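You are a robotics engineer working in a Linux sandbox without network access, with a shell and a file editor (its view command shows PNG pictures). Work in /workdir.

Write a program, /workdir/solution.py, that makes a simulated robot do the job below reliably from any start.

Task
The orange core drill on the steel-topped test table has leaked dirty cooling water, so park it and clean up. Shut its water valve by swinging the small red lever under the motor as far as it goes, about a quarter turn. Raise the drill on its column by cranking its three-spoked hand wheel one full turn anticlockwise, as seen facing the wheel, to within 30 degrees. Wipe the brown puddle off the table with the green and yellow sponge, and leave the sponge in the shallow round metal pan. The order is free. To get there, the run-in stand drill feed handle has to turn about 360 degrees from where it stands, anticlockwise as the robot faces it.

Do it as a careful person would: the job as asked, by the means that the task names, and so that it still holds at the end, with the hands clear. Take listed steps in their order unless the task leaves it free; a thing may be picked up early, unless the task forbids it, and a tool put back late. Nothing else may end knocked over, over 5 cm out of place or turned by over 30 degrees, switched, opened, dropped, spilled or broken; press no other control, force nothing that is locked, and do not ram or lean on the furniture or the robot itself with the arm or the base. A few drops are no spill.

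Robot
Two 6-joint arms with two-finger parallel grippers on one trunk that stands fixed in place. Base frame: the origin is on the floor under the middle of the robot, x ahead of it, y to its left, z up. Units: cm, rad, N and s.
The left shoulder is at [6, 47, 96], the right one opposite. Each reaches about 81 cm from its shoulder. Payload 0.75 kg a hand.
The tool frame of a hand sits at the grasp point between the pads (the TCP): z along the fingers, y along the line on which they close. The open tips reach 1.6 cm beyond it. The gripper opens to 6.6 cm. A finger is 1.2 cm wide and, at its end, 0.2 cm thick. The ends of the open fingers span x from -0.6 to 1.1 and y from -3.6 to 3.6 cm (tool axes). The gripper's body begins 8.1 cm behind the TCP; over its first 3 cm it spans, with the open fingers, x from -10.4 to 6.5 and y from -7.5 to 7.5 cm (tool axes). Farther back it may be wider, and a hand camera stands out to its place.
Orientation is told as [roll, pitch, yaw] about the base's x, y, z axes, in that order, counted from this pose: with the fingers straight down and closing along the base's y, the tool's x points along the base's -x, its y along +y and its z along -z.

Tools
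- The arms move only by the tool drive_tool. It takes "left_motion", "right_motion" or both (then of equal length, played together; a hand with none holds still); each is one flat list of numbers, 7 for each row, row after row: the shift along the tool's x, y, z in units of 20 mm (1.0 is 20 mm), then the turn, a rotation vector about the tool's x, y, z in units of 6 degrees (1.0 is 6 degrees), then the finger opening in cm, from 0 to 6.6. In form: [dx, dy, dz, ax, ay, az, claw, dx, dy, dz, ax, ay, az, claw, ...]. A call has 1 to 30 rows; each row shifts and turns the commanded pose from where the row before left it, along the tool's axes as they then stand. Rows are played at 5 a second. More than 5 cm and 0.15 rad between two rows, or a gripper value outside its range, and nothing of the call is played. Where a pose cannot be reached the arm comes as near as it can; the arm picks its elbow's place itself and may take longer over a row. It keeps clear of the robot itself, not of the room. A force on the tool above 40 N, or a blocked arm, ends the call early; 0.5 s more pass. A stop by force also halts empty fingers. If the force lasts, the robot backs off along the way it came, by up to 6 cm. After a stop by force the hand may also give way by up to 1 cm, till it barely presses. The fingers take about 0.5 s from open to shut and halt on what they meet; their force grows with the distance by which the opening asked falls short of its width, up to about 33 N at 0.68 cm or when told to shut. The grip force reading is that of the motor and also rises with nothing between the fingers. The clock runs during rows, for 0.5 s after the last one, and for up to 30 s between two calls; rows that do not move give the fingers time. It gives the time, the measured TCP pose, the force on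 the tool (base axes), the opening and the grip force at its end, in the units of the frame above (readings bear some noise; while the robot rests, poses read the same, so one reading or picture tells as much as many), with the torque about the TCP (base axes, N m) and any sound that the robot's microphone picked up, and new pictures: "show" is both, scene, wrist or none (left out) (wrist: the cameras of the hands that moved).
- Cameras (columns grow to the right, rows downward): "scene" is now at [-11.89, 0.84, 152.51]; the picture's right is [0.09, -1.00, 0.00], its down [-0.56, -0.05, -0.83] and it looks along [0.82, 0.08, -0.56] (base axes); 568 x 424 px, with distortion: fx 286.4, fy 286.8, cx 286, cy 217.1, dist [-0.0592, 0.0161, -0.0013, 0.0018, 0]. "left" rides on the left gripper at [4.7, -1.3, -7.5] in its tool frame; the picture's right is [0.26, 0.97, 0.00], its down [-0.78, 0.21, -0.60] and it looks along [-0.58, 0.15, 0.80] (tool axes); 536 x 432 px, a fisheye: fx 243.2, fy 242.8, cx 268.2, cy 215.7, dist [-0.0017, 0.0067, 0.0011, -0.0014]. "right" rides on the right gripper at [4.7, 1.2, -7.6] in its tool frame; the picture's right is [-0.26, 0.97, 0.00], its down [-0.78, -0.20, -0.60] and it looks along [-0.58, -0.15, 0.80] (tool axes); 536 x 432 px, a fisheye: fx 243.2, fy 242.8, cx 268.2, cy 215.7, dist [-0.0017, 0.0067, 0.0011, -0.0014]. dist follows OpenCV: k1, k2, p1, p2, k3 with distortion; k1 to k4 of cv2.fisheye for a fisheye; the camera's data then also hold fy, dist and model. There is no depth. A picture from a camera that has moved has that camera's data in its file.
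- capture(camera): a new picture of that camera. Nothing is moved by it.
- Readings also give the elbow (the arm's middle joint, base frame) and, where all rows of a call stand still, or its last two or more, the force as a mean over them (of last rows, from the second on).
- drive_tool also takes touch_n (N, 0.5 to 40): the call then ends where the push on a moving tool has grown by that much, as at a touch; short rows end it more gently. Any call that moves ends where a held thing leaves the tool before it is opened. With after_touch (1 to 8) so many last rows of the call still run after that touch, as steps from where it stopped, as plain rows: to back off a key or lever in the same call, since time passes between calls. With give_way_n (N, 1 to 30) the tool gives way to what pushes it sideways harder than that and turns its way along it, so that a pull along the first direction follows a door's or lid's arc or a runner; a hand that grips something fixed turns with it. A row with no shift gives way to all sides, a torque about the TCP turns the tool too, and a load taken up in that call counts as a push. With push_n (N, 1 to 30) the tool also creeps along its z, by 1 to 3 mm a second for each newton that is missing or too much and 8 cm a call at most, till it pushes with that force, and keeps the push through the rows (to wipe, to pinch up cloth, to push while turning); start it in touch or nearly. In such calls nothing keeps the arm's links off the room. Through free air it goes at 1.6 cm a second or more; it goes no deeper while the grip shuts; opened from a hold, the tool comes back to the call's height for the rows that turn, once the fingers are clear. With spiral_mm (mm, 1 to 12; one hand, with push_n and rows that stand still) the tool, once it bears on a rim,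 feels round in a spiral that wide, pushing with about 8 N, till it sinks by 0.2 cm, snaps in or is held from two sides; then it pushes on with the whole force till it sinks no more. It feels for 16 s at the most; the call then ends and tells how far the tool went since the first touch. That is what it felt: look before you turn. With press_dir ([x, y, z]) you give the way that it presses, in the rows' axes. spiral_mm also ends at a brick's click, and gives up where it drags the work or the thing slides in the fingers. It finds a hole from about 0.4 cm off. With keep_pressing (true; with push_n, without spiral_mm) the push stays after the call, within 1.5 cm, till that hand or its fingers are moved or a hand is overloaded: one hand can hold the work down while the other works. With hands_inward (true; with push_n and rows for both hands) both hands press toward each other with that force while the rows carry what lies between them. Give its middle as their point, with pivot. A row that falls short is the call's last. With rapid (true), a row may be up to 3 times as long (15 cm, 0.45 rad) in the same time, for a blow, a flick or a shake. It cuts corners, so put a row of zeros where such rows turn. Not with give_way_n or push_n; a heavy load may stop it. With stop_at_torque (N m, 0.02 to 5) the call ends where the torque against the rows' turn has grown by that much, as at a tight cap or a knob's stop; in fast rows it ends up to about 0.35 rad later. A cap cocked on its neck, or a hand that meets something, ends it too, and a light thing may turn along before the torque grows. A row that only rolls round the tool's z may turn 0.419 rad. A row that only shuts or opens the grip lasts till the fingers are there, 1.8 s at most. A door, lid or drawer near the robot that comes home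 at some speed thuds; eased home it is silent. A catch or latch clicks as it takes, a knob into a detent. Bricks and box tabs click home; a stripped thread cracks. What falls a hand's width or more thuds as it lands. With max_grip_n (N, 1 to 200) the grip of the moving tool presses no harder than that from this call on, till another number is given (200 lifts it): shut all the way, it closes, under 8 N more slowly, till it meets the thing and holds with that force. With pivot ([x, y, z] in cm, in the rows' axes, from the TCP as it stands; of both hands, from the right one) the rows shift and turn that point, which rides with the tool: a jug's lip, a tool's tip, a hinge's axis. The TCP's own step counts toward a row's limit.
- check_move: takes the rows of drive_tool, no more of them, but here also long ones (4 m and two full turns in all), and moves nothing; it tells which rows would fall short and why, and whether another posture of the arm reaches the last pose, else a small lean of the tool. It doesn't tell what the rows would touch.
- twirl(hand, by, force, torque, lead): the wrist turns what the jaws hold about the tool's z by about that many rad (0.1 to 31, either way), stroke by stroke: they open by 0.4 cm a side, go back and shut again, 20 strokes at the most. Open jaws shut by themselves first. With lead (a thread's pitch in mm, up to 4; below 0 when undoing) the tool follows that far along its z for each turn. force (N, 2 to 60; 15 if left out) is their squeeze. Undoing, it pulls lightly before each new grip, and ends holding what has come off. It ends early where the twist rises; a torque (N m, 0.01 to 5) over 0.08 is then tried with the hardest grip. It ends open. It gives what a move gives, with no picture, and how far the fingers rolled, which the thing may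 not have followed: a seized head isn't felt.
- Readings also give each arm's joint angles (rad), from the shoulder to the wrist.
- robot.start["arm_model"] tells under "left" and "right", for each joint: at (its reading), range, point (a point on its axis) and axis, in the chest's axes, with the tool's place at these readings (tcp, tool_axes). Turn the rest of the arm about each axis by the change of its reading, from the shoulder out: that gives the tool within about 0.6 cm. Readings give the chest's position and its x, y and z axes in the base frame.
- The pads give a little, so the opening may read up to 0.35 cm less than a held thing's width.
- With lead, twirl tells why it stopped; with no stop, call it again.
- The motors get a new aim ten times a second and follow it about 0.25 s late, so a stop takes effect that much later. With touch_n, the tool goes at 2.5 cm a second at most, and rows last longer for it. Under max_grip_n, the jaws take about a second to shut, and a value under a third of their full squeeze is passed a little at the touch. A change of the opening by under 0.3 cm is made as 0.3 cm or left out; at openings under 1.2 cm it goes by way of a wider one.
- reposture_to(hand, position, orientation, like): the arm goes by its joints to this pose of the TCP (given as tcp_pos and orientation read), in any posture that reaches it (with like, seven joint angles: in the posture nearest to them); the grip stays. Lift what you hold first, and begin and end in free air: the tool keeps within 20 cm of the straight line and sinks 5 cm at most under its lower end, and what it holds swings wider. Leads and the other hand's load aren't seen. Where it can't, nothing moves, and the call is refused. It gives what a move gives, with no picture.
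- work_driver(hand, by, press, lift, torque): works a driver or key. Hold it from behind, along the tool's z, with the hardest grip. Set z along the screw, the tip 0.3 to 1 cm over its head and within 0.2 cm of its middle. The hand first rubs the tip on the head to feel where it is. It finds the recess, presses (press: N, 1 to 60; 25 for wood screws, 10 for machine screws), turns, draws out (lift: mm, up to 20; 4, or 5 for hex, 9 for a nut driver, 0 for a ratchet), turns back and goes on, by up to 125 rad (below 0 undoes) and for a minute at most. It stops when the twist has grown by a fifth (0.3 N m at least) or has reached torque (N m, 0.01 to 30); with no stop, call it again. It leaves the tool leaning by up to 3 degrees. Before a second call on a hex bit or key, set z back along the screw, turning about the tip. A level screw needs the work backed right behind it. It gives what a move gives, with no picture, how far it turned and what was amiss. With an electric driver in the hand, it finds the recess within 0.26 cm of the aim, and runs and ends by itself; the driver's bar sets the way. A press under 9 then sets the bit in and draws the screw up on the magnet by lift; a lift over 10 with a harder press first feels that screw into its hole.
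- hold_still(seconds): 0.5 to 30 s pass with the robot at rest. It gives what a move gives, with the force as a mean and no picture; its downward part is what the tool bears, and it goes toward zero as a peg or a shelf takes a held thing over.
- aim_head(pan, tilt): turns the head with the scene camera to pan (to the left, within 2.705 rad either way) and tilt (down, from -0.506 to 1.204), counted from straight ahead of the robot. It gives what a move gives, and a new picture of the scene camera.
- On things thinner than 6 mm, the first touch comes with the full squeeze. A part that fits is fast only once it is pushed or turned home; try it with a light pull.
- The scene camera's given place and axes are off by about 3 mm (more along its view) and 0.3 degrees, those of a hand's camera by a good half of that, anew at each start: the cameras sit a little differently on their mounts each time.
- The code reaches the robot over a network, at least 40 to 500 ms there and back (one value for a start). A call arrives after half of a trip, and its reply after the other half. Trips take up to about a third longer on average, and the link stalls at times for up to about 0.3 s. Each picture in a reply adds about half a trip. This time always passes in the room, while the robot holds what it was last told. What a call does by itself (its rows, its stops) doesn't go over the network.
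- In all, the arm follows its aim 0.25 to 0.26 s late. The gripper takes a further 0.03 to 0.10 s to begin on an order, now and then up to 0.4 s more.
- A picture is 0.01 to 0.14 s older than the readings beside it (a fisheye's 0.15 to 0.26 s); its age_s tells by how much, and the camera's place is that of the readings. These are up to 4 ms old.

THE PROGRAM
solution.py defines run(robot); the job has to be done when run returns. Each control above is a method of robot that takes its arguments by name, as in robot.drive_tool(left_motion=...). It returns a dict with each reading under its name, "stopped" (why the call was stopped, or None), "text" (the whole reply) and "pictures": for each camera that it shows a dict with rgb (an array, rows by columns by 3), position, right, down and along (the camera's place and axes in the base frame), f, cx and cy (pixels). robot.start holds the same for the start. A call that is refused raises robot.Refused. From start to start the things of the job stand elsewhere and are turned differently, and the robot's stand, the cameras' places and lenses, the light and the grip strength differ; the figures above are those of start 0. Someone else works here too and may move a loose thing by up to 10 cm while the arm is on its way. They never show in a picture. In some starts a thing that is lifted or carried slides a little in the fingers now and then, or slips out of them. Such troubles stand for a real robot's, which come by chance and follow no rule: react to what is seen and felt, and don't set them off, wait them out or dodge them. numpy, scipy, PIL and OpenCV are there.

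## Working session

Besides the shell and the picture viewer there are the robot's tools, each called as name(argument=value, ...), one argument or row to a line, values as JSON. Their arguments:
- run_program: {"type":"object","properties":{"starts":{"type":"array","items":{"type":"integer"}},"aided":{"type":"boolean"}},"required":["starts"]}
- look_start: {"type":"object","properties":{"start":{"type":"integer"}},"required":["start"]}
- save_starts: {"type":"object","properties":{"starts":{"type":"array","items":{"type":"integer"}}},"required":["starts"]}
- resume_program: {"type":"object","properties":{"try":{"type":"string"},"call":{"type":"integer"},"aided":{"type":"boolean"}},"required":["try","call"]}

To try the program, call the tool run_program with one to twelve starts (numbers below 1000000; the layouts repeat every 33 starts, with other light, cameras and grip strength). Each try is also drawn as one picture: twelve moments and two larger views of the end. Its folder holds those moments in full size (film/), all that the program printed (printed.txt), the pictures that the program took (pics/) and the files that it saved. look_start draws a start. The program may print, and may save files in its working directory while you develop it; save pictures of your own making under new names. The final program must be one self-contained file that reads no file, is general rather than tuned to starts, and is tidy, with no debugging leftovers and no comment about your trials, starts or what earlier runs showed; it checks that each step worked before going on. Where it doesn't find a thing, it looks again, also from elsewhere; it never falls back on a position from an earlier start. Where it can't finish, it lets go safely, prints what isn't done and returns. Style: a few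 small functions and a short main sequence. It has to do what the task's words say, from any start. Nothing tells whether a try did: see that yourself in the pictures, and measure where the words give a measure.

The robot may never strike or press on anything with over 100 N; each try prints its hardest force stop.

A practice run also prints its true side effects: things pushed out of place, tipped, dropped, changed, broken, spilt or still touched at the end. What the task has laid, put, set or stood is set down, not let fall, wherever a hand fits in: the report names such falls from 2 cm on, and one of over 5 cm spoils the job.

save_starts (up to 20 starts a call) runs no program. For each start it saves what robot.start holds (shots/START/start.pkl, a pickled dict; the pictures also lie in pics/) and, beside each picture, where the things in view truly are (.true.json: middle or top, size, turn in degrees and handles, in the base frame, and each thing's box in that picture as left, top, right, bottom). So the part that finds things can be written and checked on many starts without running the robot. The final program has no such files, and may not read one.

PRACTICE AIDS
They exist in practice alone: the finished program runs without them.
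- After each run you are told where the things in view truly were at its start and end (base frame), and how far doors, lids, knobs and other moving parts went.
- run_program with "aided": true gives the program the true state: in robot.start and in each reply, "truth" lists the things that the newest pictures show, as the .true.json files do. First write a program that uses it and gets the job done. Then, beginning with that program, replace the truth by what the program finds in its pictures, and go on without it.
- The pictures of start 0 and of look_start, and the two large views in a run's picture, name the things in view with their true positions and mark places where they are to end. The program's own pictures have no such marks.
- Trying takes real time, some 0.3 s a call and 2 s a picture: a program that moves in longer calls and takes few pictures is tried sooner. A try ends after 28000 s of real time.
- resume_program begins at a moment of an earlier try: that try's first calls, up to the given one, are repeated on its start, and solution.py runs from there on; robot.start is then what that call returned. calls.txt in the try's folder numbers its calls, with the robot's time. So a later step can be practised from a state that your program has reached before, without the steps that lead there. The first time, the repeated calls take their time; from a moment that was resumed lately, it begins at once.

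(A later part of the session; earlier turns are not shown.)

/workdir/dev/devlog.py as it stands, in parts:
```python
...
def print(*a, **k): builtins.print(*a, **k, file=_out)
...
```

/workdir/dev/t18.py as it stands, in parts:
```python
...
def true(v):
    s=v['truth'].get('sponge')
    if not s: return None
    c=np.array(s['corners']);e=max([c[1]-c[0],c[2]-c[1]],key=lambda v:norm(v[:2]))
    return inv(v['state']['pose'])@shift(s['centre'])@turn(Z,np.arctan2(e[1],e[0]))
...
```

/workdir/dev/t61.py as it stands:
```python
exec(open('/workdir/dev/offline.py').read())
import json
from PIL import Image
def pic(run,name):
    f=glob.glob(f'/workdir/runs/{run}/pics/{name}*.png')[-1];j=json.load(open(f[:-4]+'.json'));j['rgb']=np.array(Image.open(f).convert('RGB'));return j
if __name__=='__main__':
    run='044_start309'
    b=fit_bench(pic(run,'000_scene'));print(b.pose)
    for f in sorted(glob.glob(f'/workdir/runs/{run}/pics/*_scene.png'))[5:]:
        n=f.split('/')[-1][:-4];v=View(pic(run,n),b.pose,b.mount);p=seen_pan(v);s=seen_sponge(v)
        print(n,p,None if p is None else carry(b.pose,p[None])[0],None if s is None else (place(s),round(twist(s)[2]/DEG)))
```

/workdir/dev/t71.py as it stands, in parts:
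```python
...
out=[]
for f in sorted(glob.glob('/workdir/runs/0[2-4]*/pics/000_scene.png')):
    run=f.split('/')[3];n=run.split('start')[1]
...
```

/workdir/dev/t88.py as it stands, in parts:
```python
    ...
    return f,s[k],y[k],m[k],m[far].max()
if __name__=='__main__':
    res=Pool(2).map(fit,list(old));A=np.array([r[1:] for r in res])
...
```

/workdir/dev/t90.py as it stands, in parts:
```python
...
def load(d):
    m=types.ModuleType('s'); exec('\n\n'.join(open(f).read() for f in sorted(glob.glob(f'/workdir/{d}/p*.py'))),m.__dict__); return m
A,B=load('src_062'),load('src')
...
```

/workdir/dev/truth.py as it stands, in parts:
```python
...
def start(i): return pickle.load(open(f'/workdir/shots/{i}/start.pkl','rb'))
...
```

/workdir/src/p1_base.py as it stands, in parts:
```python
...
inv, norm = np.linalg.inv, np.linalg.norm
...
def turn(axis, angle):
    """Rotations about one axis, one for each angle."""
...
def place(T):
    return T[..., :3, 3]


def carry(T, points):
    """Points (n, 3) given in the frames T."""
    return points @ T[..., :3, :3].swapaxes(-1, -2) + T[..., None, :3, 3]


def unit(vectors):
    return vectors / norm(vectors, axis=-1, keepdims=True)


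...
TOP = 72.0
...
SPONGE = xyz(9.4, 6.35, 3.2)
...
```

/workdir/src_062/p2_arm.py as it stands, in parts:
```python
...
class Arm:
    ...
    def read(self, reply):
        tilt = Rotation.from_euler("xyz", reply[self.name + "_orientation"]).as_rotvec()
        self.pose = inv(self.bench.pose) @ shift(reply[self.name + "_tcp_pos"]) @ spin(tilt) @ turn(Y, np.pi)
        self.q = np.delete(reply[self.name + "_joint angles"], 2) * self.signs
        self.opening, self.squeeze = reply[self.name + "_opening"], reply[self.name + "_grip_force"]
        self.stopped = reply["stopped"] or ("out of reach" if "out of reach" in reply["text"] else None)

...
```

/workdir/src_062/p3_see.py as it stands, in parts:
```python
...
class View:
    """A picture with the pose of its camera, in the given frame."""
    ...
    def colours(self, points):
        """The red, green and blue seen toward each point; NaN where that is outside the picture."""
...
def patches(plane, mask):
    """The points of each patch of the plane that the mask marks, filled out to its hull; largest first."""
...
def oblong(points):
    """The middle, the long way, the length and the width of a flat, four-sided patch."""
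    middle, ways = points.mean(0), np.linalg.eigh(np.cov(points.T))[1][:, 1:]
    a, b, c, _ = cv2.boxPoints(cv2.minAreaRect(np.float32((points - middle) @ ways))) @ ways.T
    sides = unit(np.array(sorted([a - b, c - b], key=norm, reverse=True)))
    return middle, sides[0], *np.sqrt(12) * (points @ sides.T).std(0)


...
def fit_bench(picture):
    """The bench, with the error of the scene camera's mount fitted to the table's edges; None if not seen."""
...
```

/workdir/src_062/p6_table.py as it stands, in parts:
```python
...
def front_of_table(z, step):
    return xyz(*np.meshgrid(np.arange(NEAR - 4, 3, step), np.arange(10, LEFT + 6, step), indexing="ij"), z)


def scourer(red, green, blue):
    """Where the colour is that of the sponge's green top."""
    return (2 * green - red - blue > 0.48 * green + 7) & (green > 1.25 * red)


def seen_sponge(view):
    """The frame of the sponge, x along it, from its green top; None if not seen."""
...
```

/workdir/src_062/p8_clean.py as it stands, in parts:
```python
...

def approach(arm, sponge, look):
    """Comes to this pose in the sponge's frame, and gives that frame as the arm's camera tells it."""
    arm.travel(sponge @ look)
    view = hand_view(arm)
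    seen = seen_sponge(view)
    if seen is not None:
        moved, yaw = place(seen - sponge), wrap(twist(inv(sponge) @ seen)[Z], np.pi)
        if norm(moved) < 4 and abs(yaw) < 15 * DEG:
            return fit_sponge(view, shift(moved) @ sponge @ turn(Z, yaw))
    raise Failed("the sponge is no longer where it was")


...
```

run_program(
  starts=[567,556,537,548,551,510,511,512,513,514,515,516],
)

```text
start 567: the program ran to its end; ended at 294 s after 167 calls; force stops 4, the hardest at 60 N; side effects: none; picture: runs/067_start567/film.png
truly, at the start (base frame, cm): run-in stand drill water valve middle [25.3, -71.3, 92.1], turned to 80.0 degrees (shut 0.0, open 80.0); run-in stand drill feed handle middle [26.2, -60.4, 108.5], turned to 0.1 degrees (shut 0.0, open 360.0); sponge middle [61.3, -22.1, 73.6]; drip pan middle [52.7, -13.1, 73.5], turned -135.0 degrees; run-in stand drill carriage lock middle [40.0, -59.0, 109.0], turned to 0.0 degrees (shut 0.0, open 180.0); run-in stand drill carriage middle [27.4, -71.6, 110.5], slid to -0.0 (shut 0.0, open 26.0); run-in stand drill plug middle [55.7, -50.1, 86.0], turned -135.0 degrees; run-in stand drill cord middle [46.6, -67.5, 84.8]; run-in stand drill spindle middle [22.6, -76.4, 88.0], turned to 0.0 degrees (shut 0.0, open 360.0)
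truly, at the end (base frame, cm): run-in stand drill water valve middle [26.5, -70.2, 103.1], turned to 0.0 degrees (shut 0.0, open 80.0); run-in stand drill feed handle middle [26.2, -60.4, 117.3], turned to -361.0 degrees (shut 0.0, open 360.0); sponge middle [53.2, -13.8, 73.9]; drip pan middle [53.0, -13.4, 73.5], turned -134.0 degrees; run-in stand drill switch middle [31.2, -68.2, 132.1], turned to -25.0 degrees (shut -25.0, open 25.0); run-in stand drill carriage lock middle [40.0, -59.0, 117.8], turned to -0.0 degrees (shut 0.0, open 180.0); run-in stand drill carriage middle [27.4, -71.6, 119.3], slid to 8.82 (shut 0.0, open 26.0); run-in stand drill spindle middle [22.6, -76.4, 96.9], turned to 0.0 degrees (shut 0.0, open 360.0)
truly, parts that move: run-in stand drill water valve turns from 0 (shut) to 80 (open) degrees: 80 at the start, -0 to 80 on the way, 0 at the end; run-in stand drill feed handle turns from 0 (shut) to 360 (open) degrees: 0.1 at the start, -361.1 to 0.1 on the way, -361 at the end; run-in stand drill carriage lock turns from 0 (shut) to 180 (open) degrees: 0 at the start, 0 to 0 on the way, -0 at the end; run-in stand drill carriage slides from 0 (shut) to 260 (open) mm: -0 at the start, -0 to 88.2 on the way, 88.2 at the end; run-in stand drill spindle turns from 0 (shut) to 360 (open) degrees: 0 at the start, 0 to 0 on the way, 0 at the end; run-in stand volts dial turns from 0 (shut) to 180 (open) degrees: 0 at the start, 0 to 0 on the way, 0 at the end; run-in stand drill switch turns from -25 (shut) to 25 (open) degrees: -25 at the start, -25 to -25 on the way, -25 at the end; run-in stand power switch turns from 0 (shut) to 90 (open) degrees: 0 at the start, 0 to 0 on the way, 0 at the end
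Done: raise the drill.
Done: shut the water valve.
Done: take the hand clear of the drill.
Done: wipe up and leave the sponge in the pan.
Done: take the hand clear of the table.

start 556: the program ran to its end; ended at 314 s after 194 calls; force stops 1, the hardest at 40 N; side effects: none; picture: runs/067_start556/film.png
truly, at the start (base frame, cm): run-in stand drill water valve middle [74.9, 35.9, 92.1], turned to 80.0 degrees (shut 0.0, open 80.0); run-in stand drill feed handle middle [63.9, 36.8, 108.5], turned to 0.1 degrees (shut 0.0, open 360.0); sponge middle [24.1, 76.2, 73.6]; drip pan middle [16.6, 63.3, 73.5], turned -45.0 degrees; run-in stand drill carriage lock middle [62.5, 50.6, 109.0], turned to 0.0 degrees (shut 0.0, open 180.0); run-in stand drill plug middle [53.6, 66.3, 86.0], turned -45.0 degrees; run-in stand drill switch middle [71.7, 41.8, 123.3], turned to -25.0 degrees (shut -25.0, open 25.0)
truly, at the end (base frame, cm): run-in stand drill water valve middle [73.7, 37.1, 103.0], turned to 0.0 degrees (shut 0.0, open 80.0); run-in stand drill feed handle middle [63.9, 36.8, 117.2], turned to -356.2 degrees (shut 0.0, open 360.0); sponge middle [16.1, 64.7, 73.9]; drip pan middle [15.7, 64.0, 73.5], turned -45.0 degrees; run-in stand drill carriage lock middle [62.5, 50.6, 117.7], turned to -0.0 degrees (shut 0.0, open 180.0); run-in stand drill plug middle [53.6, 66.3, 86.0], turned -45.0 degrees
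truly, parts that move: run-in stand drill water valve turns from 0 (shut) to 80 (open) degrees: 80 at the start, -0 to 80 on the way, 0 at the end; run-in stand drill feed handle turns from 0 (shut) to 360 (open) degrees: 0.1 at the start, -357.9 to 1.1 on the way, -356.2 at the end; run-in stand drill carriage lock turns from 0 (shut) to 180 (open) degrees: 0 at the start, 0 to 0 on the way, -0 at the end; run-in stand drill switch turns from -25 (shut) to 25 (open) degrees: -25 at the start, -25 to -25 on the way, -25 at the end; run-in stand drill carriage slides from 0 (shut) to 260 (open) mm: -0 at the start, -0.3 to 87.4 on the way, 87 at the end; run-in stand volts dial turns from 0 (shut) to 180 (open) degrees: 0 at the start, 0 to 0 on the way, 0 at the end; run-in stand drill spindle turns from 0 (shut) to 360 (open) degrees: 0 at the start, 0 to 0 on the way, 0 at the end; run-in stand power switch turns from 0 (shut) to 90 (open) degrees: 0 at the start, 0 to 0 on the way, 0 at the end
Done: raise the drill.
Done: shut the water valve.
Done: take the hand clear of the drill.
Done: wipe up and leave the sponge in the pan.
Done: take the hand clear of the table.

start 537: the program ran to its end; ended at 315 s after 179 calls; force stops 1, the hardest at 40 N; side effects: none; picture: runs/067_start537/film.png
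truly, at the start (base frame, cm): run-in stand drill water valve middle [73.3, -37.5, 92.1], turned to 80.0 degrees (shut 0.0, open 80.0); run-in stand drill feed handle middle [66.2, -29.2, 108.5], turned to 0.1 degrees (shut 0.0, open 360.0); sponge middle [71.5, 24.6, 73.6]; drip pan middle [57.4, 23.4, 73.5], turned 178.0 degrees
truly, at the end (base frame, cm): run-in stand drill water valve middle [73.3, -35.9, 103.0], turned to 0.0 degrees (shut 0.0, open 80.0); run-in stand drill feed handle middle [66.2, -29.2, 117.2], turned to -354.5 degrees (shut 0.0, open 360.0); sponge middle [57.9, 23.7, 73.9]; drip pan middle [57.3, 23.6, 73.5], turned 178.0 degrees
truly, parts that move: run-in stand drill water valve turns from 0 (shut) to 80 (open) degrees: 80 at the start, -0 to 80 on the way, 0 at the end; run-in stand drill feed handle turns from 0 (shut) to 360 (open) degrees: 0.1 at the start, -355.3 to 1.1 on the way, -354.5 at the end; run-in stand drill switch turns from -25 (shut) to 25 (open) degrees: -25 at the start, -25 to -25 on the way, -25 at the end; run-in stand drill carriage slides from 0 (shut) to 260 (open) mm: -0 at the start, -0.3 to 86.8 on the way, 86.6 at the end; run-in stand drill carriage lock turns from 0 (shut) to 180 (open) degrees: 0 at the start, 0 to 0 on the way, -0 at the end; run-in stand drill spindle turns from 0 (shut) to 360 (open) degrees: 0 at the start, 0 to 0 on the way, 0 at the end; run-in stand power switch turns from 0 (shut) to 90 (open) degrees: 0 at the start, 0 to 0 on the way, 0 at the end; run-in stand volts dial turns from 0 (shut) to 180 (open) degrees: 0 at the start, 0 to 0 on the way, 0 at the end
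Done: raise the drill.
Done: shut the water valve.
Done: take the hand clear of the drill.
Done: wipe up and leave the sponge in the pan.
Done: take the hand clear of the table.

start 548: the program ran to its end; ended at 431 s after 258 calls; force stops 5, the hardest at 40 N; side effects: sponge was laid on the spill, not wiped over it; picture: runs/067_start548/film.png
truly, at the start (base frame, cm): run-in stand drill water valve middle [78.3, -32.5, 92.1], turned to 80.0 degrees (shut 0.0, open 80.0); run-in stand drill feed handle middle [71.2, -24.2, 108.5], turned to 0.1 degrees (shut 0.0, open 360.0); sponge middle [73.8, 27.7, 73.6]; drip pan middle [56.5, 28.0, 73.5], turned -90.0 degrees
truly, at the end (base frame, cm): run-in stand drill water valve middle [78.3, -30.9, 103.1], turned to 0.0 degrees (shut 0.0, open 80.0); run-in stand drill feed handle middle [71.2, -24.2, 117.3], turned to -361.9 degrees (shut 0.0, open 360.0); sponge middle [73.8, 27.7, 73.6]; drip pan middle [56.5, 28.0, 73.5], turned -90.0 degrees
truly, parts that move: run-in stand drill water valve turns from 0 (shut) to 80 (open) degrees: 80 at the start, -0 to 80 on the way, 0 at the end; run-in stand drill feed handle turns from 0 (shut) to 360 (open) degrees: 0.1 at the start, -362.7 to 2.6 on the way, -361.9 at the end; run-in stand drill switch turns from -25 (shut) to 25 (open) degrees: -25 at the start, -25 to -25 on the way, -25 at the end; run-in stand drill carriage slides from 0 (shut) to 260 (open) mm: -0 at the start, -0.6 to 88.6 on the way, 88.4 at the end; run-in stand drill carriage lock turns from 0 (shut) to 180 (open) degrees: 0 at the start, 0 to 0 on the way, -0 at the end; run-in stand drill spindle turns from 0 (shut) to 360 (open) degrees: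 0 at the start, 0 to 0 on the way, 0 at the end; run-in stand volts dial turns from 0 (shut) to 180 (open) degrees: 0 at the start, 0 to 0 on the way, 0 at the end; run-in stand power switch turns from 0 (shut) to 90 (open) degrees: 0 at the start, 0 to 0 on the way, 0 at the end
Done: raise the drill.
Done: shut the water valve.
Done: take the hand clear of the drill.
NOT DONE: could not wipe up and leave the sponge in the pan: the sponge is no longer where it was.
Done: take the hand clear of the table.

start 551: the program ran to its end; ended at 239 s after 149 calls; force stops 3, the hardest at 40 N; side effects: none; picture: runs/067_start551/film.png
truly, at the start (base frame, cm): run-in stand drill water valve middle [73.3, -27.5, 92.1], turned to 80.0 degrees (shut 0.0, open 80.0); run-in stand drill feed handle middle [66.2, -19.2, 108.5], turned to 0.1 degrees (shut 0.0, open 360.0); sponge middle [65.2, 32.2, 73.6]; drip pan middle [51.5, 33.0, 73.5], turned -90.0 degrees
truly, at the end (base frame, cm): run-in stand drill water valve middle [73.3, -25.9, 102.8], turned to 0.0 degrees (shut 0.0, open 80.0); run-in stand drill feed handle middle [66.2, -19.2, 117.0], turned to -346.6 degrees (shut 0.0, open 360.0); sponge middle [52.5, 33.0, 73.9]; drip pan middle [52.2, 33.2, 73.5], turned -89.0 degrees
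truly, parts that move: run-in stand drill water valve turns from 0 (shut) to 80 (open) degrees: 80 at the start, -0 to 80 on the way, 0 at the end; run-in stand drill feed handle turns from 0 (shut) to 360 (open) degrees: 0.1 at the start, -347.4 to 0.1 on the way, -346.6 at the end; run-in stand drill carriage slides from 0 (shut) to 260 (open) mm: -0 at the start, -0 to 84.9 on the way, 84.7 at the end; run-in stand drill switch turns from -25 (shut) to 25 (open) degrees: -25 at the start, -25 to -25 on the way, -25 at the end; run-in stand drill carriage lock turns from 0 (shut) to 180 (open) degrees: 0 at the start, 0 to 0 on the way, 0 at the end; run-in stand drill spindle turns from 0 (shut) to 360 (open) degrees: 0 at the start, 0 to 0 on the way, 0 at the end; run-in stand volts dial turns from 0 (shut) to 180 (open) degrees: 0 at the start, 0 to 0 on the way, 0 at the end; run-in stand power switch turns from 0 (shut) to 90 (open) degrees: 0 at the start, 0 to 0 on the way, 0 at the end
Done: raise the drill.
Done: shut the water valve.
Done: take the hand clear of the drill.
Done: wipe up and leave the sponge in the pan.
Done: take the hand clear of the table.

start 510: the program ran to its end; ended at 241 s after 139 calls; force stops 1, the hardest at 40 N; side effects: none; picture: runs/067_start510/film.png
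truly, at the start (base frame, cm): run-in stand drill water valve middle [73.3, -32.5, 92.1], turned to 80.0 degrees (shut 0.0, open 80.0); run-in stand drill feed handle middle [66.2, -24.2, 108.5], turned to 0.1 degrees (shut 0.0, open 360.0); sponge middle [70.3, 30.6, 73.6]; drip pan middle [51.5, 28.0, 73.5], turned -90.0 degrees
truly, at the end (base frame, cm): run-in stand drill water valve middle [73.3, -30.9, 103.0], turned to 0.0 degrees (shut 0.0, open 80.0); run-in stand drill feed handle middle [66.2, -24.2, 117.2], turned to -354.5 degrees (shut 0.0, open 360.0); sponge middle [50.9, 27.4, 73.9]; drip pan middle [51.3, 28.3, 73.5], turned -89.0 degrees
truly, parts that move: run-in stand drill water valve turns from 0 (shut) to 80 (open) degrees: 80 at the start, -0 to 80 on the way, 0 at the end; run-in stand drill feed handle turns from 0 (shut) to 360 (open) degrees: 0.1 at the start, -355.4 to 0.5 on the way, -354.5 at the end; run-in stand drill carriage slides from 0 (shut) to 260 (open) mm: -0 at the start, -0.1 to 86.8 on the way, 86.6 at the end; run-in stand drill switch turns from -25 (shut) to 25 (open) degrees: -25 at the start, -25 to -25 on the way, -25 at the end; run-in stand drill carriage lock turns from 0 (shut) to 180 (open) degrees: 0 at the start, 0 to 0 on the way, -0 at the end; run-in stand drill spindle turns from 0 (shut) to 360 (open) degrees: 0 at the start, 0 to 0 on the way, 0 at the end; run-in stand power switch turns from 0 (shut) to 90 (open) degrees: 0 at the start, 0 to 0 on the way, -0 at the end; run-in stand volts dial turns from 0 (shut) to 180 (open) degrees: 0 at the start, 0 to 0 on the way, 0 at the end
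Done: raise the drill.
Done: shut the water valve.
Done: take the hand clear of the drill.
Done: wipe up and leave the sponge in the pan.
Done: take the hand clear of the table.

start 511: the program ran to its end; ended at 239 s after 152 calls; force stops 1, the hardest at 40 N; side effects: none; picture: runs/067_start511/film.png
truly, at the start (base frame, cm): run-in stand drill water valve middle [73.3, -32.5, 92.1], turned to 80.0 degrees (shut 0.0, open 80.0); run-in stand drill feed handle middle [66.2, -24.2, 108.5], turned to 0.1 degrees (shut 0.0, open 360.0); sponge middle [67.8, 29.6, 73.6]; drip pan middle [51.5, 28.0, 73.5], turned -90.0 degrees
truly, at the end (base frame, cm): run-in stand drill water valve middle [73.3, -30.9, 102.9], turned to 0.0 degrees (shut 0.0, open 80.0); run-in stand drill feed handle middle [66.2, -24.2, 117.1], turned to -351.2 degrees (shut 0.0, open 360.0); sponge middle [51.8, 26.7, 73.9]; drip pan middle [51.4, 27.6, 73.5], turned -91.0 degrees
truly, parts that move: run-in stand drill water valve turns from 0 (shut) to 80 (open) degrees: 80 at the start, -0 to 80 on the way, 0 at the end; run-in stand drill feed handle turns from 0 (shut) to 360 (open) degrees: 0.1 at the start, -352 to 1 on the way, -351.2 at the end; run-in stand drill switch turns from -25 (shut) to 25 (open) degrees: -25 at the start, -25 to -25 on the way, -25 at the end; run-in stand drill carriage slides from 0 (shut) to 260 (open) mm: -0 at the start, -0.2 to 86 on the way, 85.8 at the end; run-in stand drill carriage lock turns from 0 (shut) to 180 (open) degrees: 0 at the start, 0 to 0 on the way, -0 at the end; run-in stand drill spindle turns from 0 (shut) to 360 (open) degrees: 0 at the start, 0 to 0 on the way, 0 at the end;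 run-in stand volts dial turns from 0 (shut) to 180 (open) degrees: 0 at the start, 0 to 0 on the way, 0 at the end; run-in stand power switch turns from 0 (shut) to 90 (open) degrees: 0 at the start, 0 to 0 on the way, 0 at the end
Done: raise the drill.
Done: shut the water valve.
Done: take the hand clear of the drill.
Done: wipe up and leave the sponge in the pan.
Done: take the hand clear of the table.

start 512: the program ran to its end; ended at 232 s after 145 calls; force stops 1, the hardest at 40 N; side effects: none; picture: runs/067_start512/film.png
truly, at the start (base frame, cm): run-in stand drill water valve middle [73.3, -32.5, 92.1], turned to 80.0 degrees (shut 0.0, open 80.0); run-in stand drill feed handle middle [66.2, -24.2, 108.5], turned to 0.1 degrees (shut 0.0, open 360.0); sponge middle [65.2, 29.7, 73.6]; drip pan middle [51.5, 28.0, 73.5], turned -90.0 degrees
truly, at the end (base frame, cm): run-in stand drill water valve middle [73.3, -30.9, 102.8], turned to 0.0 degrees (shut 0.0, open 80.0); run-in stand drill feed handle middle [66.2, -24.2, 117.0], turned to -349.6 degrees (shut 0.0, open 360.0); sponge middle [51.0, 29.2, 73.9]; drip pan middle [51.5, 28.9, 73.5], turned -90.0 degrees
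truly, parts that move: run-in stand drill water valve turns from 0 (shut) to 80 (open) degrees: 80 at the start, -0 to 80 on the way, 0 at the end; run-in stand drill feed handle turns from 0 (shut) to 360 (open) degrees: 0.1 at the start, -350.4 to 0.3 on the way, -349.6 at the end; run-in stand drill carriage slides from 0 (shut) to 260 (open) mm: -0 at the start, -0.1 to 85.6 on the way, 85.4 at the end; run-in stand drill switch turns from -25 (shut) to 25 (open) degrees: -25 at the start, -25 to -25 on the way, -25 at the end; run-in stand drill carriage lock turns from 0 (shut) to 180 (open) degrees: 0 at the start, 0 to 0 on the way, -0 at the end; run-in stand drill spindle turns from 0 (shut) to 360 (open) degrees: 0 at the start, 0 to 0 on the way, 0 at the end; run-in stand power switch turns from 0 (shut) to 90 (open) degrees: 0 at the start, 0 to 0 on the way, 0 at the end; run-in stand volts dial turns from 0 (shut) to 180 (open) degrees: 0 at the start, 0 to 0 on the way, 0 at the end
Done: raise the drill.
Done: shut the water valve.
Done: take the hand clear of the drill.
Done: wipe up and leave the sponge in the pan.
Done: take the hand clear of the table.

start 513: the program ran to its end; ended at 226 s after 141 calls; force stops 1, the hardest at 40 N; side effects: none; picture: runs/067_start513/film.png
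truly, at the start (base frame, cm): run-in stand drill water valve middle [73.3, -27.5, 92.1], turned to 80.0 degrees (shut 0.0, open 80.0); run-in stand drill feed handle middle [66.2, -19.2, 108.5], turned to 0.1 degrees (shut 0.0, open 360.0); sponge middle [65.9, 36.6, 73.6]; drip pan middle [51.5, 33.0, 73.5], turned -90.0 degrees
truly, at the end (base frame, cm): run-in stand drill water valve middle [73.3, -25.9, 103.0], turned to 0.0 degrees (shut 0.0, open 80.0); run-in stand drill feed handle middle [66.2, -19.2, 117.2], turned to -357.4 degrees (shut 0.0, open 360.0); sponge middle [51.7, 32.5, 73.9]; drip pan middle [52.1, 32.7, 73.5], turned -90.0 degrees
truly, parts that move: run-in stand drill water valve turns from 0 (shut) to 80 (open) degrees: 80 at the start, -0 to 80 on the way, 0 at the end; run-in stand drill feed handle turns from 0 (shut) to 360 (open) degrees: 0.1 at the start, -358.2 to 1.3 on the way, -357.4 at the end; run-in stand drill carriage slides from 0 (shut) to 260 (open) mm: -0 at the start, -0.3 to 87.5 on the way, 87.3 at the end; run-in stand drill switch turns from -25 (shut) to 25 (open) degrees: -25 at the start, -25 to -25 on the way, -25 at the end; run-in stand drill carriage lock turns from 0 (shut) to 180 (open) degrees: 0 at the start, 0 to 0 on the way, -0 at the end; run-in stand drill spindle turns from 0 (shut) to 360 (open) degrees: 0 at the start, 0 to 0 on the way, 0 at the end; run-in stand power switch turns from 0 (shut) to 90 (open) degrees: 0 at the start, 0 to 0 on the way, 0 at the end; run-in stand volts dial turns from 0 (shut) to 180 (open) degrees: 0 at the start, 0 to 0 on the way, 0 at the end
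Done: raise the drill.
Done: shut the water valve.
Done: take the hand clear of the drill.
Done: wipe up and leave the sponge in the pan.
Done: take the hand clear of the table.

start 514: the program ran to its end; ended at 253 s after 167 calls; force stops 2, the hardest at 40 N; side effects: none; picture: runs/067_start514/film.png
truly, at the start (base frame, cm): run-in stand drill water valve middle [73.3, -27.5, 92.1], turned to 80.0 degrees (shut 0.0, open 80.0); run-in stand drill feed handle middle [66.2, -19.2, 108.5], turned to 0.1 degrees (shut 0.0, open 360.0); sponge middle [67.6, 35.1, 73.6]; drip pan middle [51.8, 36.0, 73.5], turned -14.0 degrees
truly, at the end (base frame, cm): run-in stand drill water valve middle [73.3, -25.9, 103.1], turned to 0.0 degrees (shut 0.0, open 80.0); run-in stand drill feed handle middle [66.2, -19.2, 117.3], turned to -358.8 degrees (shut 0.0, open 360.0); sponge middle [52.7, 36.1, 73.9]; drip pan middle [51.9, 36.1, 73.5], turned -14.0 degrees
truly, parts that move: run-in stand drill water valve turns from 0 (shut) to 80 (open) degrees: 80 at the start, -0 to 80 on the way, 0 at the end; run-in stand drill feed handle turns from 0 (shut) to 360 (open) degrees: 0.1 at the start, -359.7 to 1.4 on the way, -358.8 at the end; run-in stand drill carriage slides from 0 (shut) to 260 (open) mm: -0 at the start, -0.4 to 87.9 on the way, 87.7 at the end; run-in stand drill switch turns from -25 (shut) to 25 (open) degrees: -25 at the start, -25 to -25 on the way, -25 at the end; run-in stand drill carriage lock turns from 0 (shut) to 180 (open) degrees: 0 at the start, 0 to 0 on the way, -0 at the end; run-in stand drill spindle turns from 0 (shut) to 360 (open) degrees: 0 at the start, 0 to 0 on the way, 0 at the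 end; run-in stand volts dial turns from 0 (shut) to 180 (open) degrees: 0 at the start, 0 to 0 on the way, 0 at the end; run-in stand power switch turns from 0 (shut) to 90 (open) degrees: 0 at the start, 0 to 0 on the way, 0 at the end
Done: raise the drill.
Done: shut the water valve.
Done: take the hand clear of the drill.
Done: wipe up and leave the sponge in the pan.
Done: take the hand clear of the table.

start 515: the program ran to its end; ended at 277 s after 160 calls; force stops 8, the hardest at 40 N; side effects: none; picture: runs/067_start515/film.png
truly, at the start (base frame, cm): run-in stand drill water valve middle [78.3, -32.5, 92.1], turned to 80.0 degrees (shut 0.0, open 80.0); run-in stand drill feed handle middle [71.2, -24.2, 108.5], turned to 0.1 degrees (shut 0.0, open 360.0); sponge middle [73.8, 27.7, 73.6]; drip pan middle [56.5, 28.0, 73.5], turned -90.0 degrees
truly, at the end (base frame, cm): run-in stand drill water valve middle [78.3, -30.9, 103.2], turned to 0.0 degrees (shut 0.0, open 80.0); run-in stand drill feed handle middle [71.2, -24.2, 117.4], turned to -363.4 degrees (shut 0.0, open 360.0); sponge middle [56.5, 28.9, 73.9]; drip pan middle [55.9, 28.5, 73.5], turned -90.0 degrees
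truly, parts that move: run-in stand drill water valve turns from 0 (shut) to 80 (open) degrees: 80 at the start, -0 to 80 on the way, 0 at the end; run-in stand drill feed handle turns from 0 (shut) to 360 (open) degrees: 0.1 at the start, -364.3 to 2.1 on the way, -363.4 at the end; run-in stand drill carriage slides from 0 (shut) to 260 (open) mm: -0 at the start, -0.5 to 89 on the way, 88.8 at the end; run-in stand drill switch turns from -25 (shut) to 25 (open) degrees: -25 at the start, -25 to -25 on the way, -25 at the end; run-in stand drill carriage lock turns from 0 (shut) to 180 (open) degrees: 0 at the start, 0 to 0 on the way, -0 at the end; run-in stand drill spindle turns from 0 (shut) to 360 (open) degrees: 0 at the start, 0 to 0 on the way, 0 at the end; run-in stand power switch turns from 0 (shut) to 90 (open) degrees: 0 at the start, 0 to 0 on the way, 0 at the end; run-in stand volts dial turns from 0 (shut) to 180 (open) degrees: 0 at the start, 0 to 0 on the way, 0 at the end
Done: raise the drill.
Done: shut the water valve.
Done: take the hand clear of the drill.
Done: wipe up and leave the sponge in the pan.
Done: take the hand clear of the table.

start 516: the program ran to its end; ended at 263 s after 149 calls; force stops 3, the hardest at 40 N; side effects: none; picture: runs/067_start516/film.png
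truly, at the start (base frame, cm): run-in stand drill water valve middle [73.3, -32.5, 92.1], turned to 80.0 degrees (shut 0.0, open 80.0); run-in stand drill feed handle middle [66.2, -24.2, 108.5], turned to 0.1 degrees (shut 0.0, open 360.0); sponge middle [70.4, 31.7, 73.6]; drip pan middle [54.2, 31.2, 73.5], turned -101.0 degrees
truly, at the end (base frame, cm): run-in stand drill water valve middle [73.3, -30.9, 103.3], turned to 0.0 degrees (shut 0.0, open 80.0); run-in stand drill feed handle middle [66.2, -24.2, 117.5], turned to -368.6 degrees (shut 0.0, open 360.0); sponge middle [54.9, 30.3, 73.9]; drip pan middle [54.5, 31.2, 73.5], turned -101.0 degrees
truly, parts that move: run-in stand drill water valve turns from 0 (shut) to 80 (open) degrees: 80 at the start, -0 to 80 on the way, 0 at the end; run-in stand drill feed handle turns from 0 (shut) to 360 (open) degrees: 0.1 at the start, -369.5 to 2.4 on the way, -368.6 at the end; run-in stand drill switch turns from -25 (shut) to 25 (open) degrees: -25 at the start, -25 to -25 on the way, -25 at the end; run-in stand drill carriage slides from 0 (shut) to 260 (open) mm: -0 at the start, -0.6 to 90.3 on the way, 90.1 at the end; run-in stand drill carriage lock turns from 0 (shut) to 180 (open) degrees: 0 at the start, 0 to 0 on the way, -0 at the end; run-in stand drill spindle turns from 0 (shut) to 360 (open) degrees: 0 at the start, 0 to 0 on the way, 0 at the end; run-in stand power switch turns from 0 (shut) to 90 (open) degrees: 0 at the start, 0 to 0 on the way, 0 at the end; run-in stand volts dial turns from 0 (shut) to 180 (open) degrees: 0 at the start, 0 to 0 on the way, 0 at the end
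Done: raise the drill.
Done: shut the water valve.
Done: take the hand clear of the drill.
Done: wipe up and leave the sponge in the pan.
Done: take the hand clear of the table.
```

```bash
cd /workdir && cp solution.py solution_067.py; rm -rf src_067; cp -r src src_067; ls runs/067_start548/pics | grep png | tr '\n' ' '; python3 - <<'E'
from PIL import Image
import glob
fs=sorted(glob.glob('runs/067_start548/pics/*_left.png'))
fs=[f for f in fs if int(f.split('/')[-1][:3])>75][:6]
print(fs)
im=Image.new('RGB',(536*3,432*2))
for i,f in enumerate(fs): im.paste(Image.open(f),(536*(i%3),432*(i//3)))
im.save('pics/m.png')
E
cat runs/067_start548/pics/000_left.json | head -40
```

```text
000_left.png 000_right.png 000_scene.png 001_scene.png 006_right.png 023_scene.png 028_right.png 044_scene.png 051_right.png 068_scene.png 074_right.png 076_right.png 088_right.png 094_scene.png 098_left.png 104_scene.png 108_left.png 114_scene.png 118_left.png 124_scene.png 128_left.png 134_scene.png 138_left.png 146_scene.png 150_left.png 158_scene.png 162_left.png 168_scene.png 172_left.png 178_scene.png 182_left.png 187_scene.png 191_left.png 198_scene.png 202_left.png 207_scene.png 211_left.png 216_scene.png 220_left.png 225_scene.png 229_left.png 234_scene.png 238_left.png 243_scene.png 247_left.png 252_scene.png 256_left.png 261_scene.png 265_left.png 270_scene.png 274_left.png 279_scene.png 283_left.png 289_scene.png ['runs/067_start548/pics/098_left.png', 'runs/067_start548/pics/108_left.png', 'runs/067_start548/pics/118_left.png', 'runs/067_start548/pics/128_left.png', 'runs/067_start548/pics/138_left.png', 'runs/067_start548/pics/150_left.png']
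{"position": [25.38, 45.74, 123.48], "right": [-0.2581, 0.9662, 0.0028], "down": [0.7793, 0.2065, 0.5916], "along": [0.571, 0.1549, -0.8062], "f": 243.2, "cx": 268.2, "cy": 215.7, "fy": 242.8, "dist": [-0.0017, 0.0067, 0.0011, -0.0014], "model": "fisheye", "age_s": 0.21}
```

View /workdir/pics/m.png

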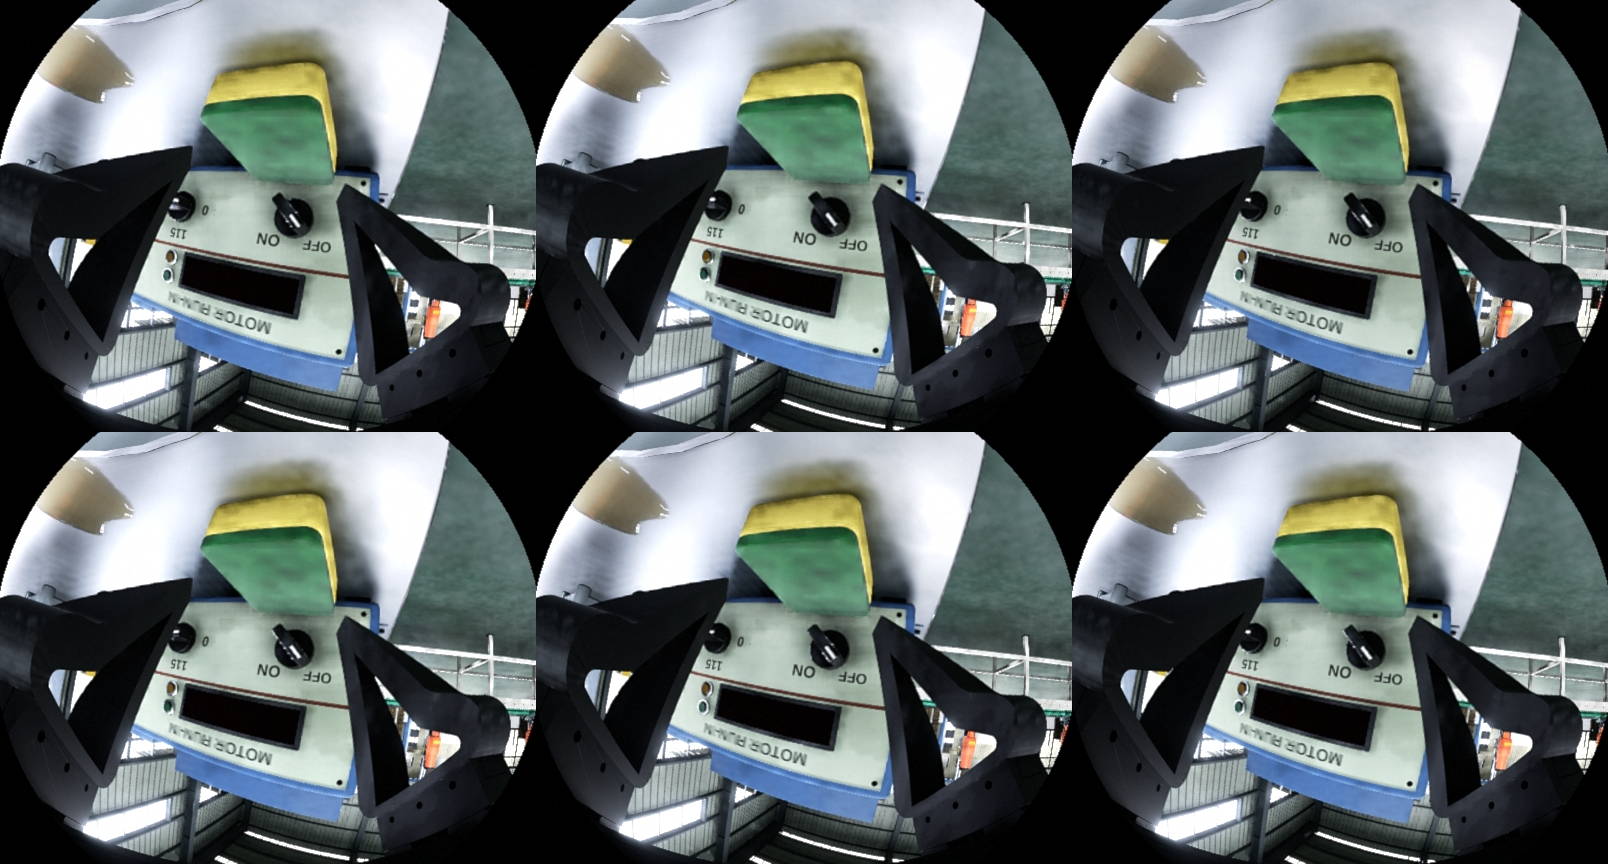

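```bash
cd /workdir && cat dev/ends.py; cat > dev/t91.py <<'E'
import sys,glob,json,types,numpy as np,cv2
from PIL import Image
def load(d):
    m=types.ModuleType('s'); exec('\n\n'.join(open(f).read() for f in sorted(glob.glob(f'/workdir/{d}/p*.py'))),m.__dict__); return m
S=load('src'); globals().update({k:v for k,v in vars(S).items() if not k.startswith('__')})
def pic(f):
    p=json.load(open(f[:-3]+'json')); p['rgb']=np.array(Image.open(f).convert('RGB')); return p
d='runs/067_start548/pics/'
bench=fit_bench(pic(d+'000_scene.png'))
print(place(seen_sponge(View(pic(d+'094_scene.png'),bench.pose,bench.mount))))
out=[]
for k in ('098','162','283'):
    view=View(pic(d+k+'_left.png'),bench.pose)
    plane = front_of_table(TOP + SPONGE[Z], 0.1)
    c=view.colours(plane); m=scourer(*c)
    for points in patches(plane, m)[:2]:
        middle, along, length, width = oblong(points)
        sponge, sight = turn(Z, np.arctan2(along[Y], along[X])), middle - place(view.pose)
        across = unit(np.cross(sight, [0, 0, 1]))
        scale = norm(across @ sponge[:3, :3] * SPONGE) / (np.sqrt(12) * (points @ across).std())
        print(k,middle,along,length,width,scale,length*scale,width*scale,sight)
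    im=np.nan_to_num(np.moveaxis(c,0,-1)).astype(np.uint8).copy()
    cv2.drawContours(im,cv2.findContours(np.uint8(m),cv2.RETR_LIST,cv2.CHAIN_APPROX_NONE)[0],-1,(255,0,0),1)
    out.append(im)
    print([tuple(view.rgb[v,285].astype(int).tolist()) for v in range(105,195,8)])
Image.fromarray(np.hstack(out)).save('pics/m.png')
E
python3 dev/t91.py
```

```text
"""ends.py glob -> pics/m.png: first and last scene picture of each run, the table's cleaning corner seen from above"""
import sys
exec(open('/workdir/dev/t61.py').read().split("if __name__")[0])
ims=[]
for r in sorted(glob.glob('/workdir/runs/'+sys.argv[1])):
    run=r.split('/')[-1]
    b=fit_bench(pic(run,'000_scene'))
    last=sorted(glob.glob(r+'/pics/*_scene.png'))[-1].split('/')[-1][:-4]
    pair=[]
    for n in('000_scene',last):
        v=View(pic(run,n),b.pose,b.mount)
        x,y=np.meshgrid(np.arange(3,NEAR-4,-0.22),np.arange(LEFT+4,12,-0.22),indexing='ij')
        im=np.uint8(np.nan_to_num(np.moveaxis(v.colours(xyz(x,y,TOP)),0,-1))).copy()
        cv2.putText(im,run[4:]+' '+n[:3],(2,12),0,0.45,(255,0,0),1);pair.append(im)
    ims.append(np.vstack(pair))
while len(ims)%5: ims.append(ims[0]*0)
Image.fromarray(np.vstack([np.hstack(ims[k:k+5]) for k in range(0,len(ims),5)])).save('/workdir/pics/m.png')
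[-5.90295591 51.93231463 73.6       ]
098 [-6.37873563 52.06455939 75.2       ] [-1.00000000e+00 -3.36343318e-08 -3.06773278e-25] 7.109166222245768 6.470917185234928 1.0661395306220713 7.579363139299387 6.898900610560661 [11.61157942 -5.36860993 -7.15      ]
098 [-2.05 51.35 75.2 ] [ 0.00000000e+00 -1.00000000e+00  5.85140771e-17] 0.5916079783099593 0.59160797830997 15.330025736777651 9.06936553357467 9.069365533574835 [15.94031505 -6.08316932 -7.15      ]
[(34, 91, 53), (70, 120, 89), (76, 129, 97), (79, 135, 100), (77, 121, 97), (81, 123, 101), (91, 143, 113), (101, 154, 125), (92, 139, 113), (75, 114, 93), (85, 98, 89), (97, 110, 101)]
162 [-6.19319742 52.091522   75.2       ] [-1.00000000e+00 -1.89346334e-07 -2.85463112e-25] 7.432212992506085 6.580696947255746 1.0226240988711195 7.600360114079762 6.729579285631335 [11.75725245 -5.29153976 -7.15      ]
162 [-2.04285714 51.35714286 75.2       ] [-1.00000000e+00  2.10732855e-08  2.67531120e-28] 0.5813425707811393 0.5813425707811393 11.972567686990718 6.960163278006383 6.960163278006383 [15.90759273 -6.0259189  -7.15      ]
[(33, 84, 50), (70, 119, 88), (73, 127, 95), (76, 132, 99), (75, 117, 95), (78, 121, 97), (91, 143, 113), (100, 152, 124), (90, 136, 112), (72, 109, 91), (84, 96, 87), (93, 106, 97)]
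283 [-6.25321026 52.07241026 75.2       ] [-1.00000000e+00  1.91193383e-08 -3.11367408e-25] 7.327402273258638 6.527555639625329 1.0581615122050907 7.75357507000638 6.907208146628807 [11.74694315 -5.42078578 -7.12      ]
283 [-2.00731707 51.34390244 75.2       ] [-1.00000000e+00 -1.16780004e-08 -5.82624406e-28] 0.6817062258890717 0.5829217277048634 11.681738163521038 7.963513635278262 6.809538992875521 [15.99283634 -6.14929359 -7.12      ]
[(31, 85, 49), (68, 119, 88), (75, 126, 95), (78, 133, 98), (77, 121, 96), (77, 118, 97), (90, 140, 110), (97, 148, 120), (91, 138, 114), (74, 113, 94), (91, 105, 94), (99, 112, 102)]
```

View /workdir/pics/m.png

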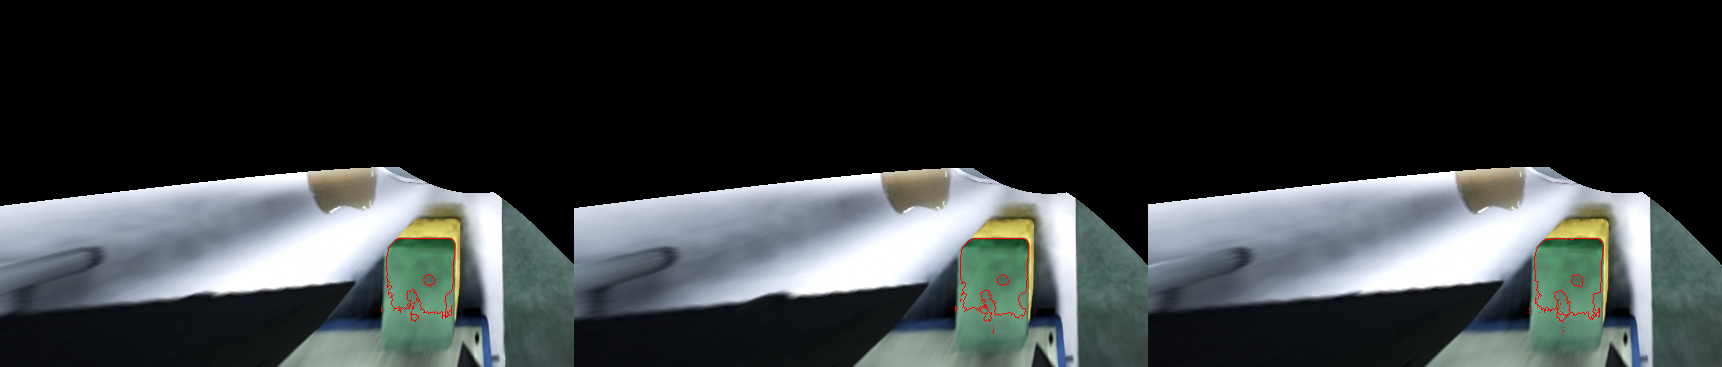

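```bash
cd /workdir && cat > dev/t92.py <<'E'
import sys,glob,json,types,pickle,numpy as np,cv2
from PIL import Image
from multiprocessing import Pool
def load(d):
    m=types.ModuleType('s'); exec('\n\n'.join(open(f).read() for f in sorted(glob.glob(f'/workdir/{d}/p*.py'))),m.__dict__); return m
S=load('src_067'); globals().update({k:v for k,v in vars(S).items() if not k.startswith('__')})
def pic(f):
    p=json.load(open(f[:-3]+'json')); p['rgb']=np.array(Image.open(f).convert('RGB')); return p
def measure(view,c,plane,t):
    r,g,b=c; m=(2*g-r-b>t*g+7)&(g>1.25*r)
    best=None
    for points in patches(plane,m)[:4]:
        if len(points)<500: break
        middle, along, length, width = oblong(points)
        sponge, sight = turn(Z, np.arctan2(along[Y], along[X])), middle - place(view.pose)
        across = unit(np.cross(sight, [0, 0, 1]))
        scale = norm(across @ sponge[:3, :3] * SPONGE) / (np.sqrt(12) * (points @ across).std())
        ok=0.7 < scale < 1.25 and 8.4 < length * scale < 12.5 and 5.6 < width * scale < 9
        res=(ok,length*scale,width*scale,scale,middle[0],middle[1])
        if ok: return res
        best=best or res
    return best or (False,0,0,0,0,0)
def one(f):
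    if f.endswith('pkl'):
        v=pickle.load(open(f,'rb'))
        if not any(w in v['who'].split('<')[:3] for w in('approach','survey')) or 'state' not in v: return
        hand=v['p']['model']=='fisheye'
        m=v.get('mount') if hand else v['state']['mount']
        view=View(v['p'],v['state']['pose'],np.eye(4) if m is None else m); kind=('approach' if 'approach' in v['who'] else 'look' if hand else 'head')
    else:
        b=fit_bench(pic(f.rsplit('/',1)[0]+'/000_scene.png')); view=View(pic(f),b.pose); kind='approach'
    plane = front_of_table(TOP + SPONGE[Z], 0.1); c=view.colours(plane)
    return f,kind,[measure(view,c,plane,t) for t in(0.48,0.41,0.34)]
if __name__=='__main__':
    fs=[f for f in sorted(glob.glob('runs/0[4-6]*/view_*.pkl'))]+['runs/067_start548/pics/%s_left.png'%k for k in('098','162','283')]
    with Pool(4) as P: R=[r for r in P.map(one,fs,20) if r]
    pickle.dump(R,open('dev/t92.pkl','wb'))
    for kind in('approach','look','head'):
        Q=[r for r in R if r[1]==kind]; A=np.array([r[2] for r in Q],float)
        print(kind,len(Q),'ok',A[:,:,0].sum(0))
        for j in range(3):
            ok=A[:,j,0]>0
            if ok.any(): print('   len',np.quantile(A[ok,j,1],[0,.02,.1,.5,.9,1]).round(1),'wid',np.quantile(A[ok,j,2],[0,.5,1]).round(1))
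        for r in Q:
            if not r[2][0][0] and (r[2][1][0] or r[2][2][0] or kind=='approach'): print('  ',r[0][5:],*[np.round(np.array(x,float),1) for x in r[2]])
E
time python3 dev/t92.py
```

```text
approach 104 ok [101. 104. 104.]
   len [ 8.8  9.   9.2  9.5 10.4 10.7] wid [6.2 6.4 7.4]
   len [ 8.8  9.   9.2  9.5 10.4 10.6] wid [6.1 6.4 7.6]
   len [ 8.8  9.   9.2  9.5 10.3 10.5] wid [6.2 6.4 7.3]
   067_start548/pics/098_left.png [ 0.   7.6  6.9  1.1 -6.4 52.1] [ 1.  10.1  6.5  1.  -4.6 51.9] [ 1.  10.   6.5  0.9 -4.3 51.8]
   067_start548/pics/162_left.png [ 0.   7.6  6.7  1.  -6.2 52.1] [ 1.  10.1  6.5  1.  -4.6 51.9] [ 1.  10.1  6.5  0.9 -4.3 51.8]
   067_start548/pics/283_left.png [ 0.   7.8  6.9  1.1 -6.3 52.1] [ 1.   9.9  6.5  0.9 -4.6 51.9] [ 1.  10.1  6.5  0.9 -4.3 51.8]
look 34 ok [26. 26. 26.]
   len [ 8.9  9.1  9.4  9.5 10.2 10.7] wid [6.2 6.6 8.5]
   len [ 8.9  9.1  9.4  9.4 10.1 10.6] wid [6.1 6.6 8.6]
   len [ 8.9  9.1  9.3  9.4 10.  10.7] wid [6.1 6.6 8.6]
head 174 ok [169. 169. 169.]
   len [ 8.7  8.8  9.1  9.4 10.  11.2] wid [5.7 6.6 7.6]
   len [ 8.6  8.8  9.1  9.4  9.9 11.2] wid [5.8 6.6 7.6]
   len [ 8.6  8.8  9.1  9.4  9.8 11.1] wid [5.8 6.6 7.6]
real	0m8.929s
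user	0m12.741s
sys	0m2.877s
```

```bash
cd /workdir && cat > dev/t93.py <<'E'
exec(open('dev/t92.py').read().split('def one')[0])
T=(0.55,0.48,0.41,0.34,0.27)
def one(k):
    st=pickle.load(open(f'/workdir/shots/{k}/start.pkl','rb')); p=st['pictures']['scene']; b=fit_bench(p)
    tj=json.load(open(glob.glob(f'/workdir/shots/{k}/pics/*scene.true.json')[0])); tj=tj['things'] if isinstance(tj,dict) else tj
    sp=[x for x in tj if x['name']=='sponge']
    c0=carry(inv(b.pose),np.array([sp[0]['centre']]))[0] if sp else np.zeros(3)
    out=[]
    for n in('scene','left'):
        view=View(st['pictures'][n],b.pose,b.mount if n=='scene' else np.eye(4))
        plane = front_of_table(TOP + SPONGE[Z], 0.1); c=view.colours(plane)
        R=[measure(view,c,plane,t) for t in T]
        out.append([(r[0],np.hypot(r[4]-c0[0],r[5]-c0[1]),r[1]) for r in R])
    return out
ks=sorted(int(k) for k in __import__('os').listdir('shots'))
with Pool(4) as P: A=np.array(P.map(one,ks),float)
for i,n in enumerate(('scene','left')):
    for j,t in enumerate(T):
        ok=A[:,i,j,0]>0; e=A[ok,i,j,1]
        print(n,t,ok.sum(),'of',len(ks),'err',np.quantile(e,[.5,.9,1]).round(2),'false',[k for k,o,x in zip(ks,ok,A[:,i,j,1]) if o and x>5],'missed',[k for k,o,a in zip(ks,ok,A[:,i,:,0].max(1)) if a and not o][:12])
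E
time python3 dev/t93.py
```

```text
scene 0.55 134 of 134 err [0.55 1.01 1.4 ] false [] missed []
scene 0.48 134 of 134 err [0.61 1.08 1.51] false [] missed []
scene 0.41 134 of 134 err [0.67 1.14 1.66] false [] missed []
scene 0.34 134 of 134 err [0.76 1.23 1.77] false [] missed []
scene 0.27 134 of 134 err [0.84 1.31 1.86] false [] missed []
left 0.55 49 of 134 err [2.88 5.01 7.9 ] false [21, 1011, 1029, 1055, 1077, 1083] missed [3, 6, 1003, 1017, 1088, 1095]
left 0.48 51 of 134 err [2.93 5.1  7.99] false [6, 21, 1029, 1055, 1083, 1088, 1095] missed [3, 14, 1003, 1017]
left 0.41 53 of 134 err [2.88 5.03 7.77] false [6, 1029, 1055, 1083, 1088, 1095] missed [1003, 1017]
left 0.34 54 of 134 err [2.89 4.99 7.31] false [6, 1029, 1055, 1083, 1088, 1095] missed [1082]
left 0.27 55 of 134 err [2.87 4.94 7.24] false [6, 1029, 1055, 1088, 1095] missed []
real	0m37.361s
user	1m9.751s
sys	0m2.328s
```

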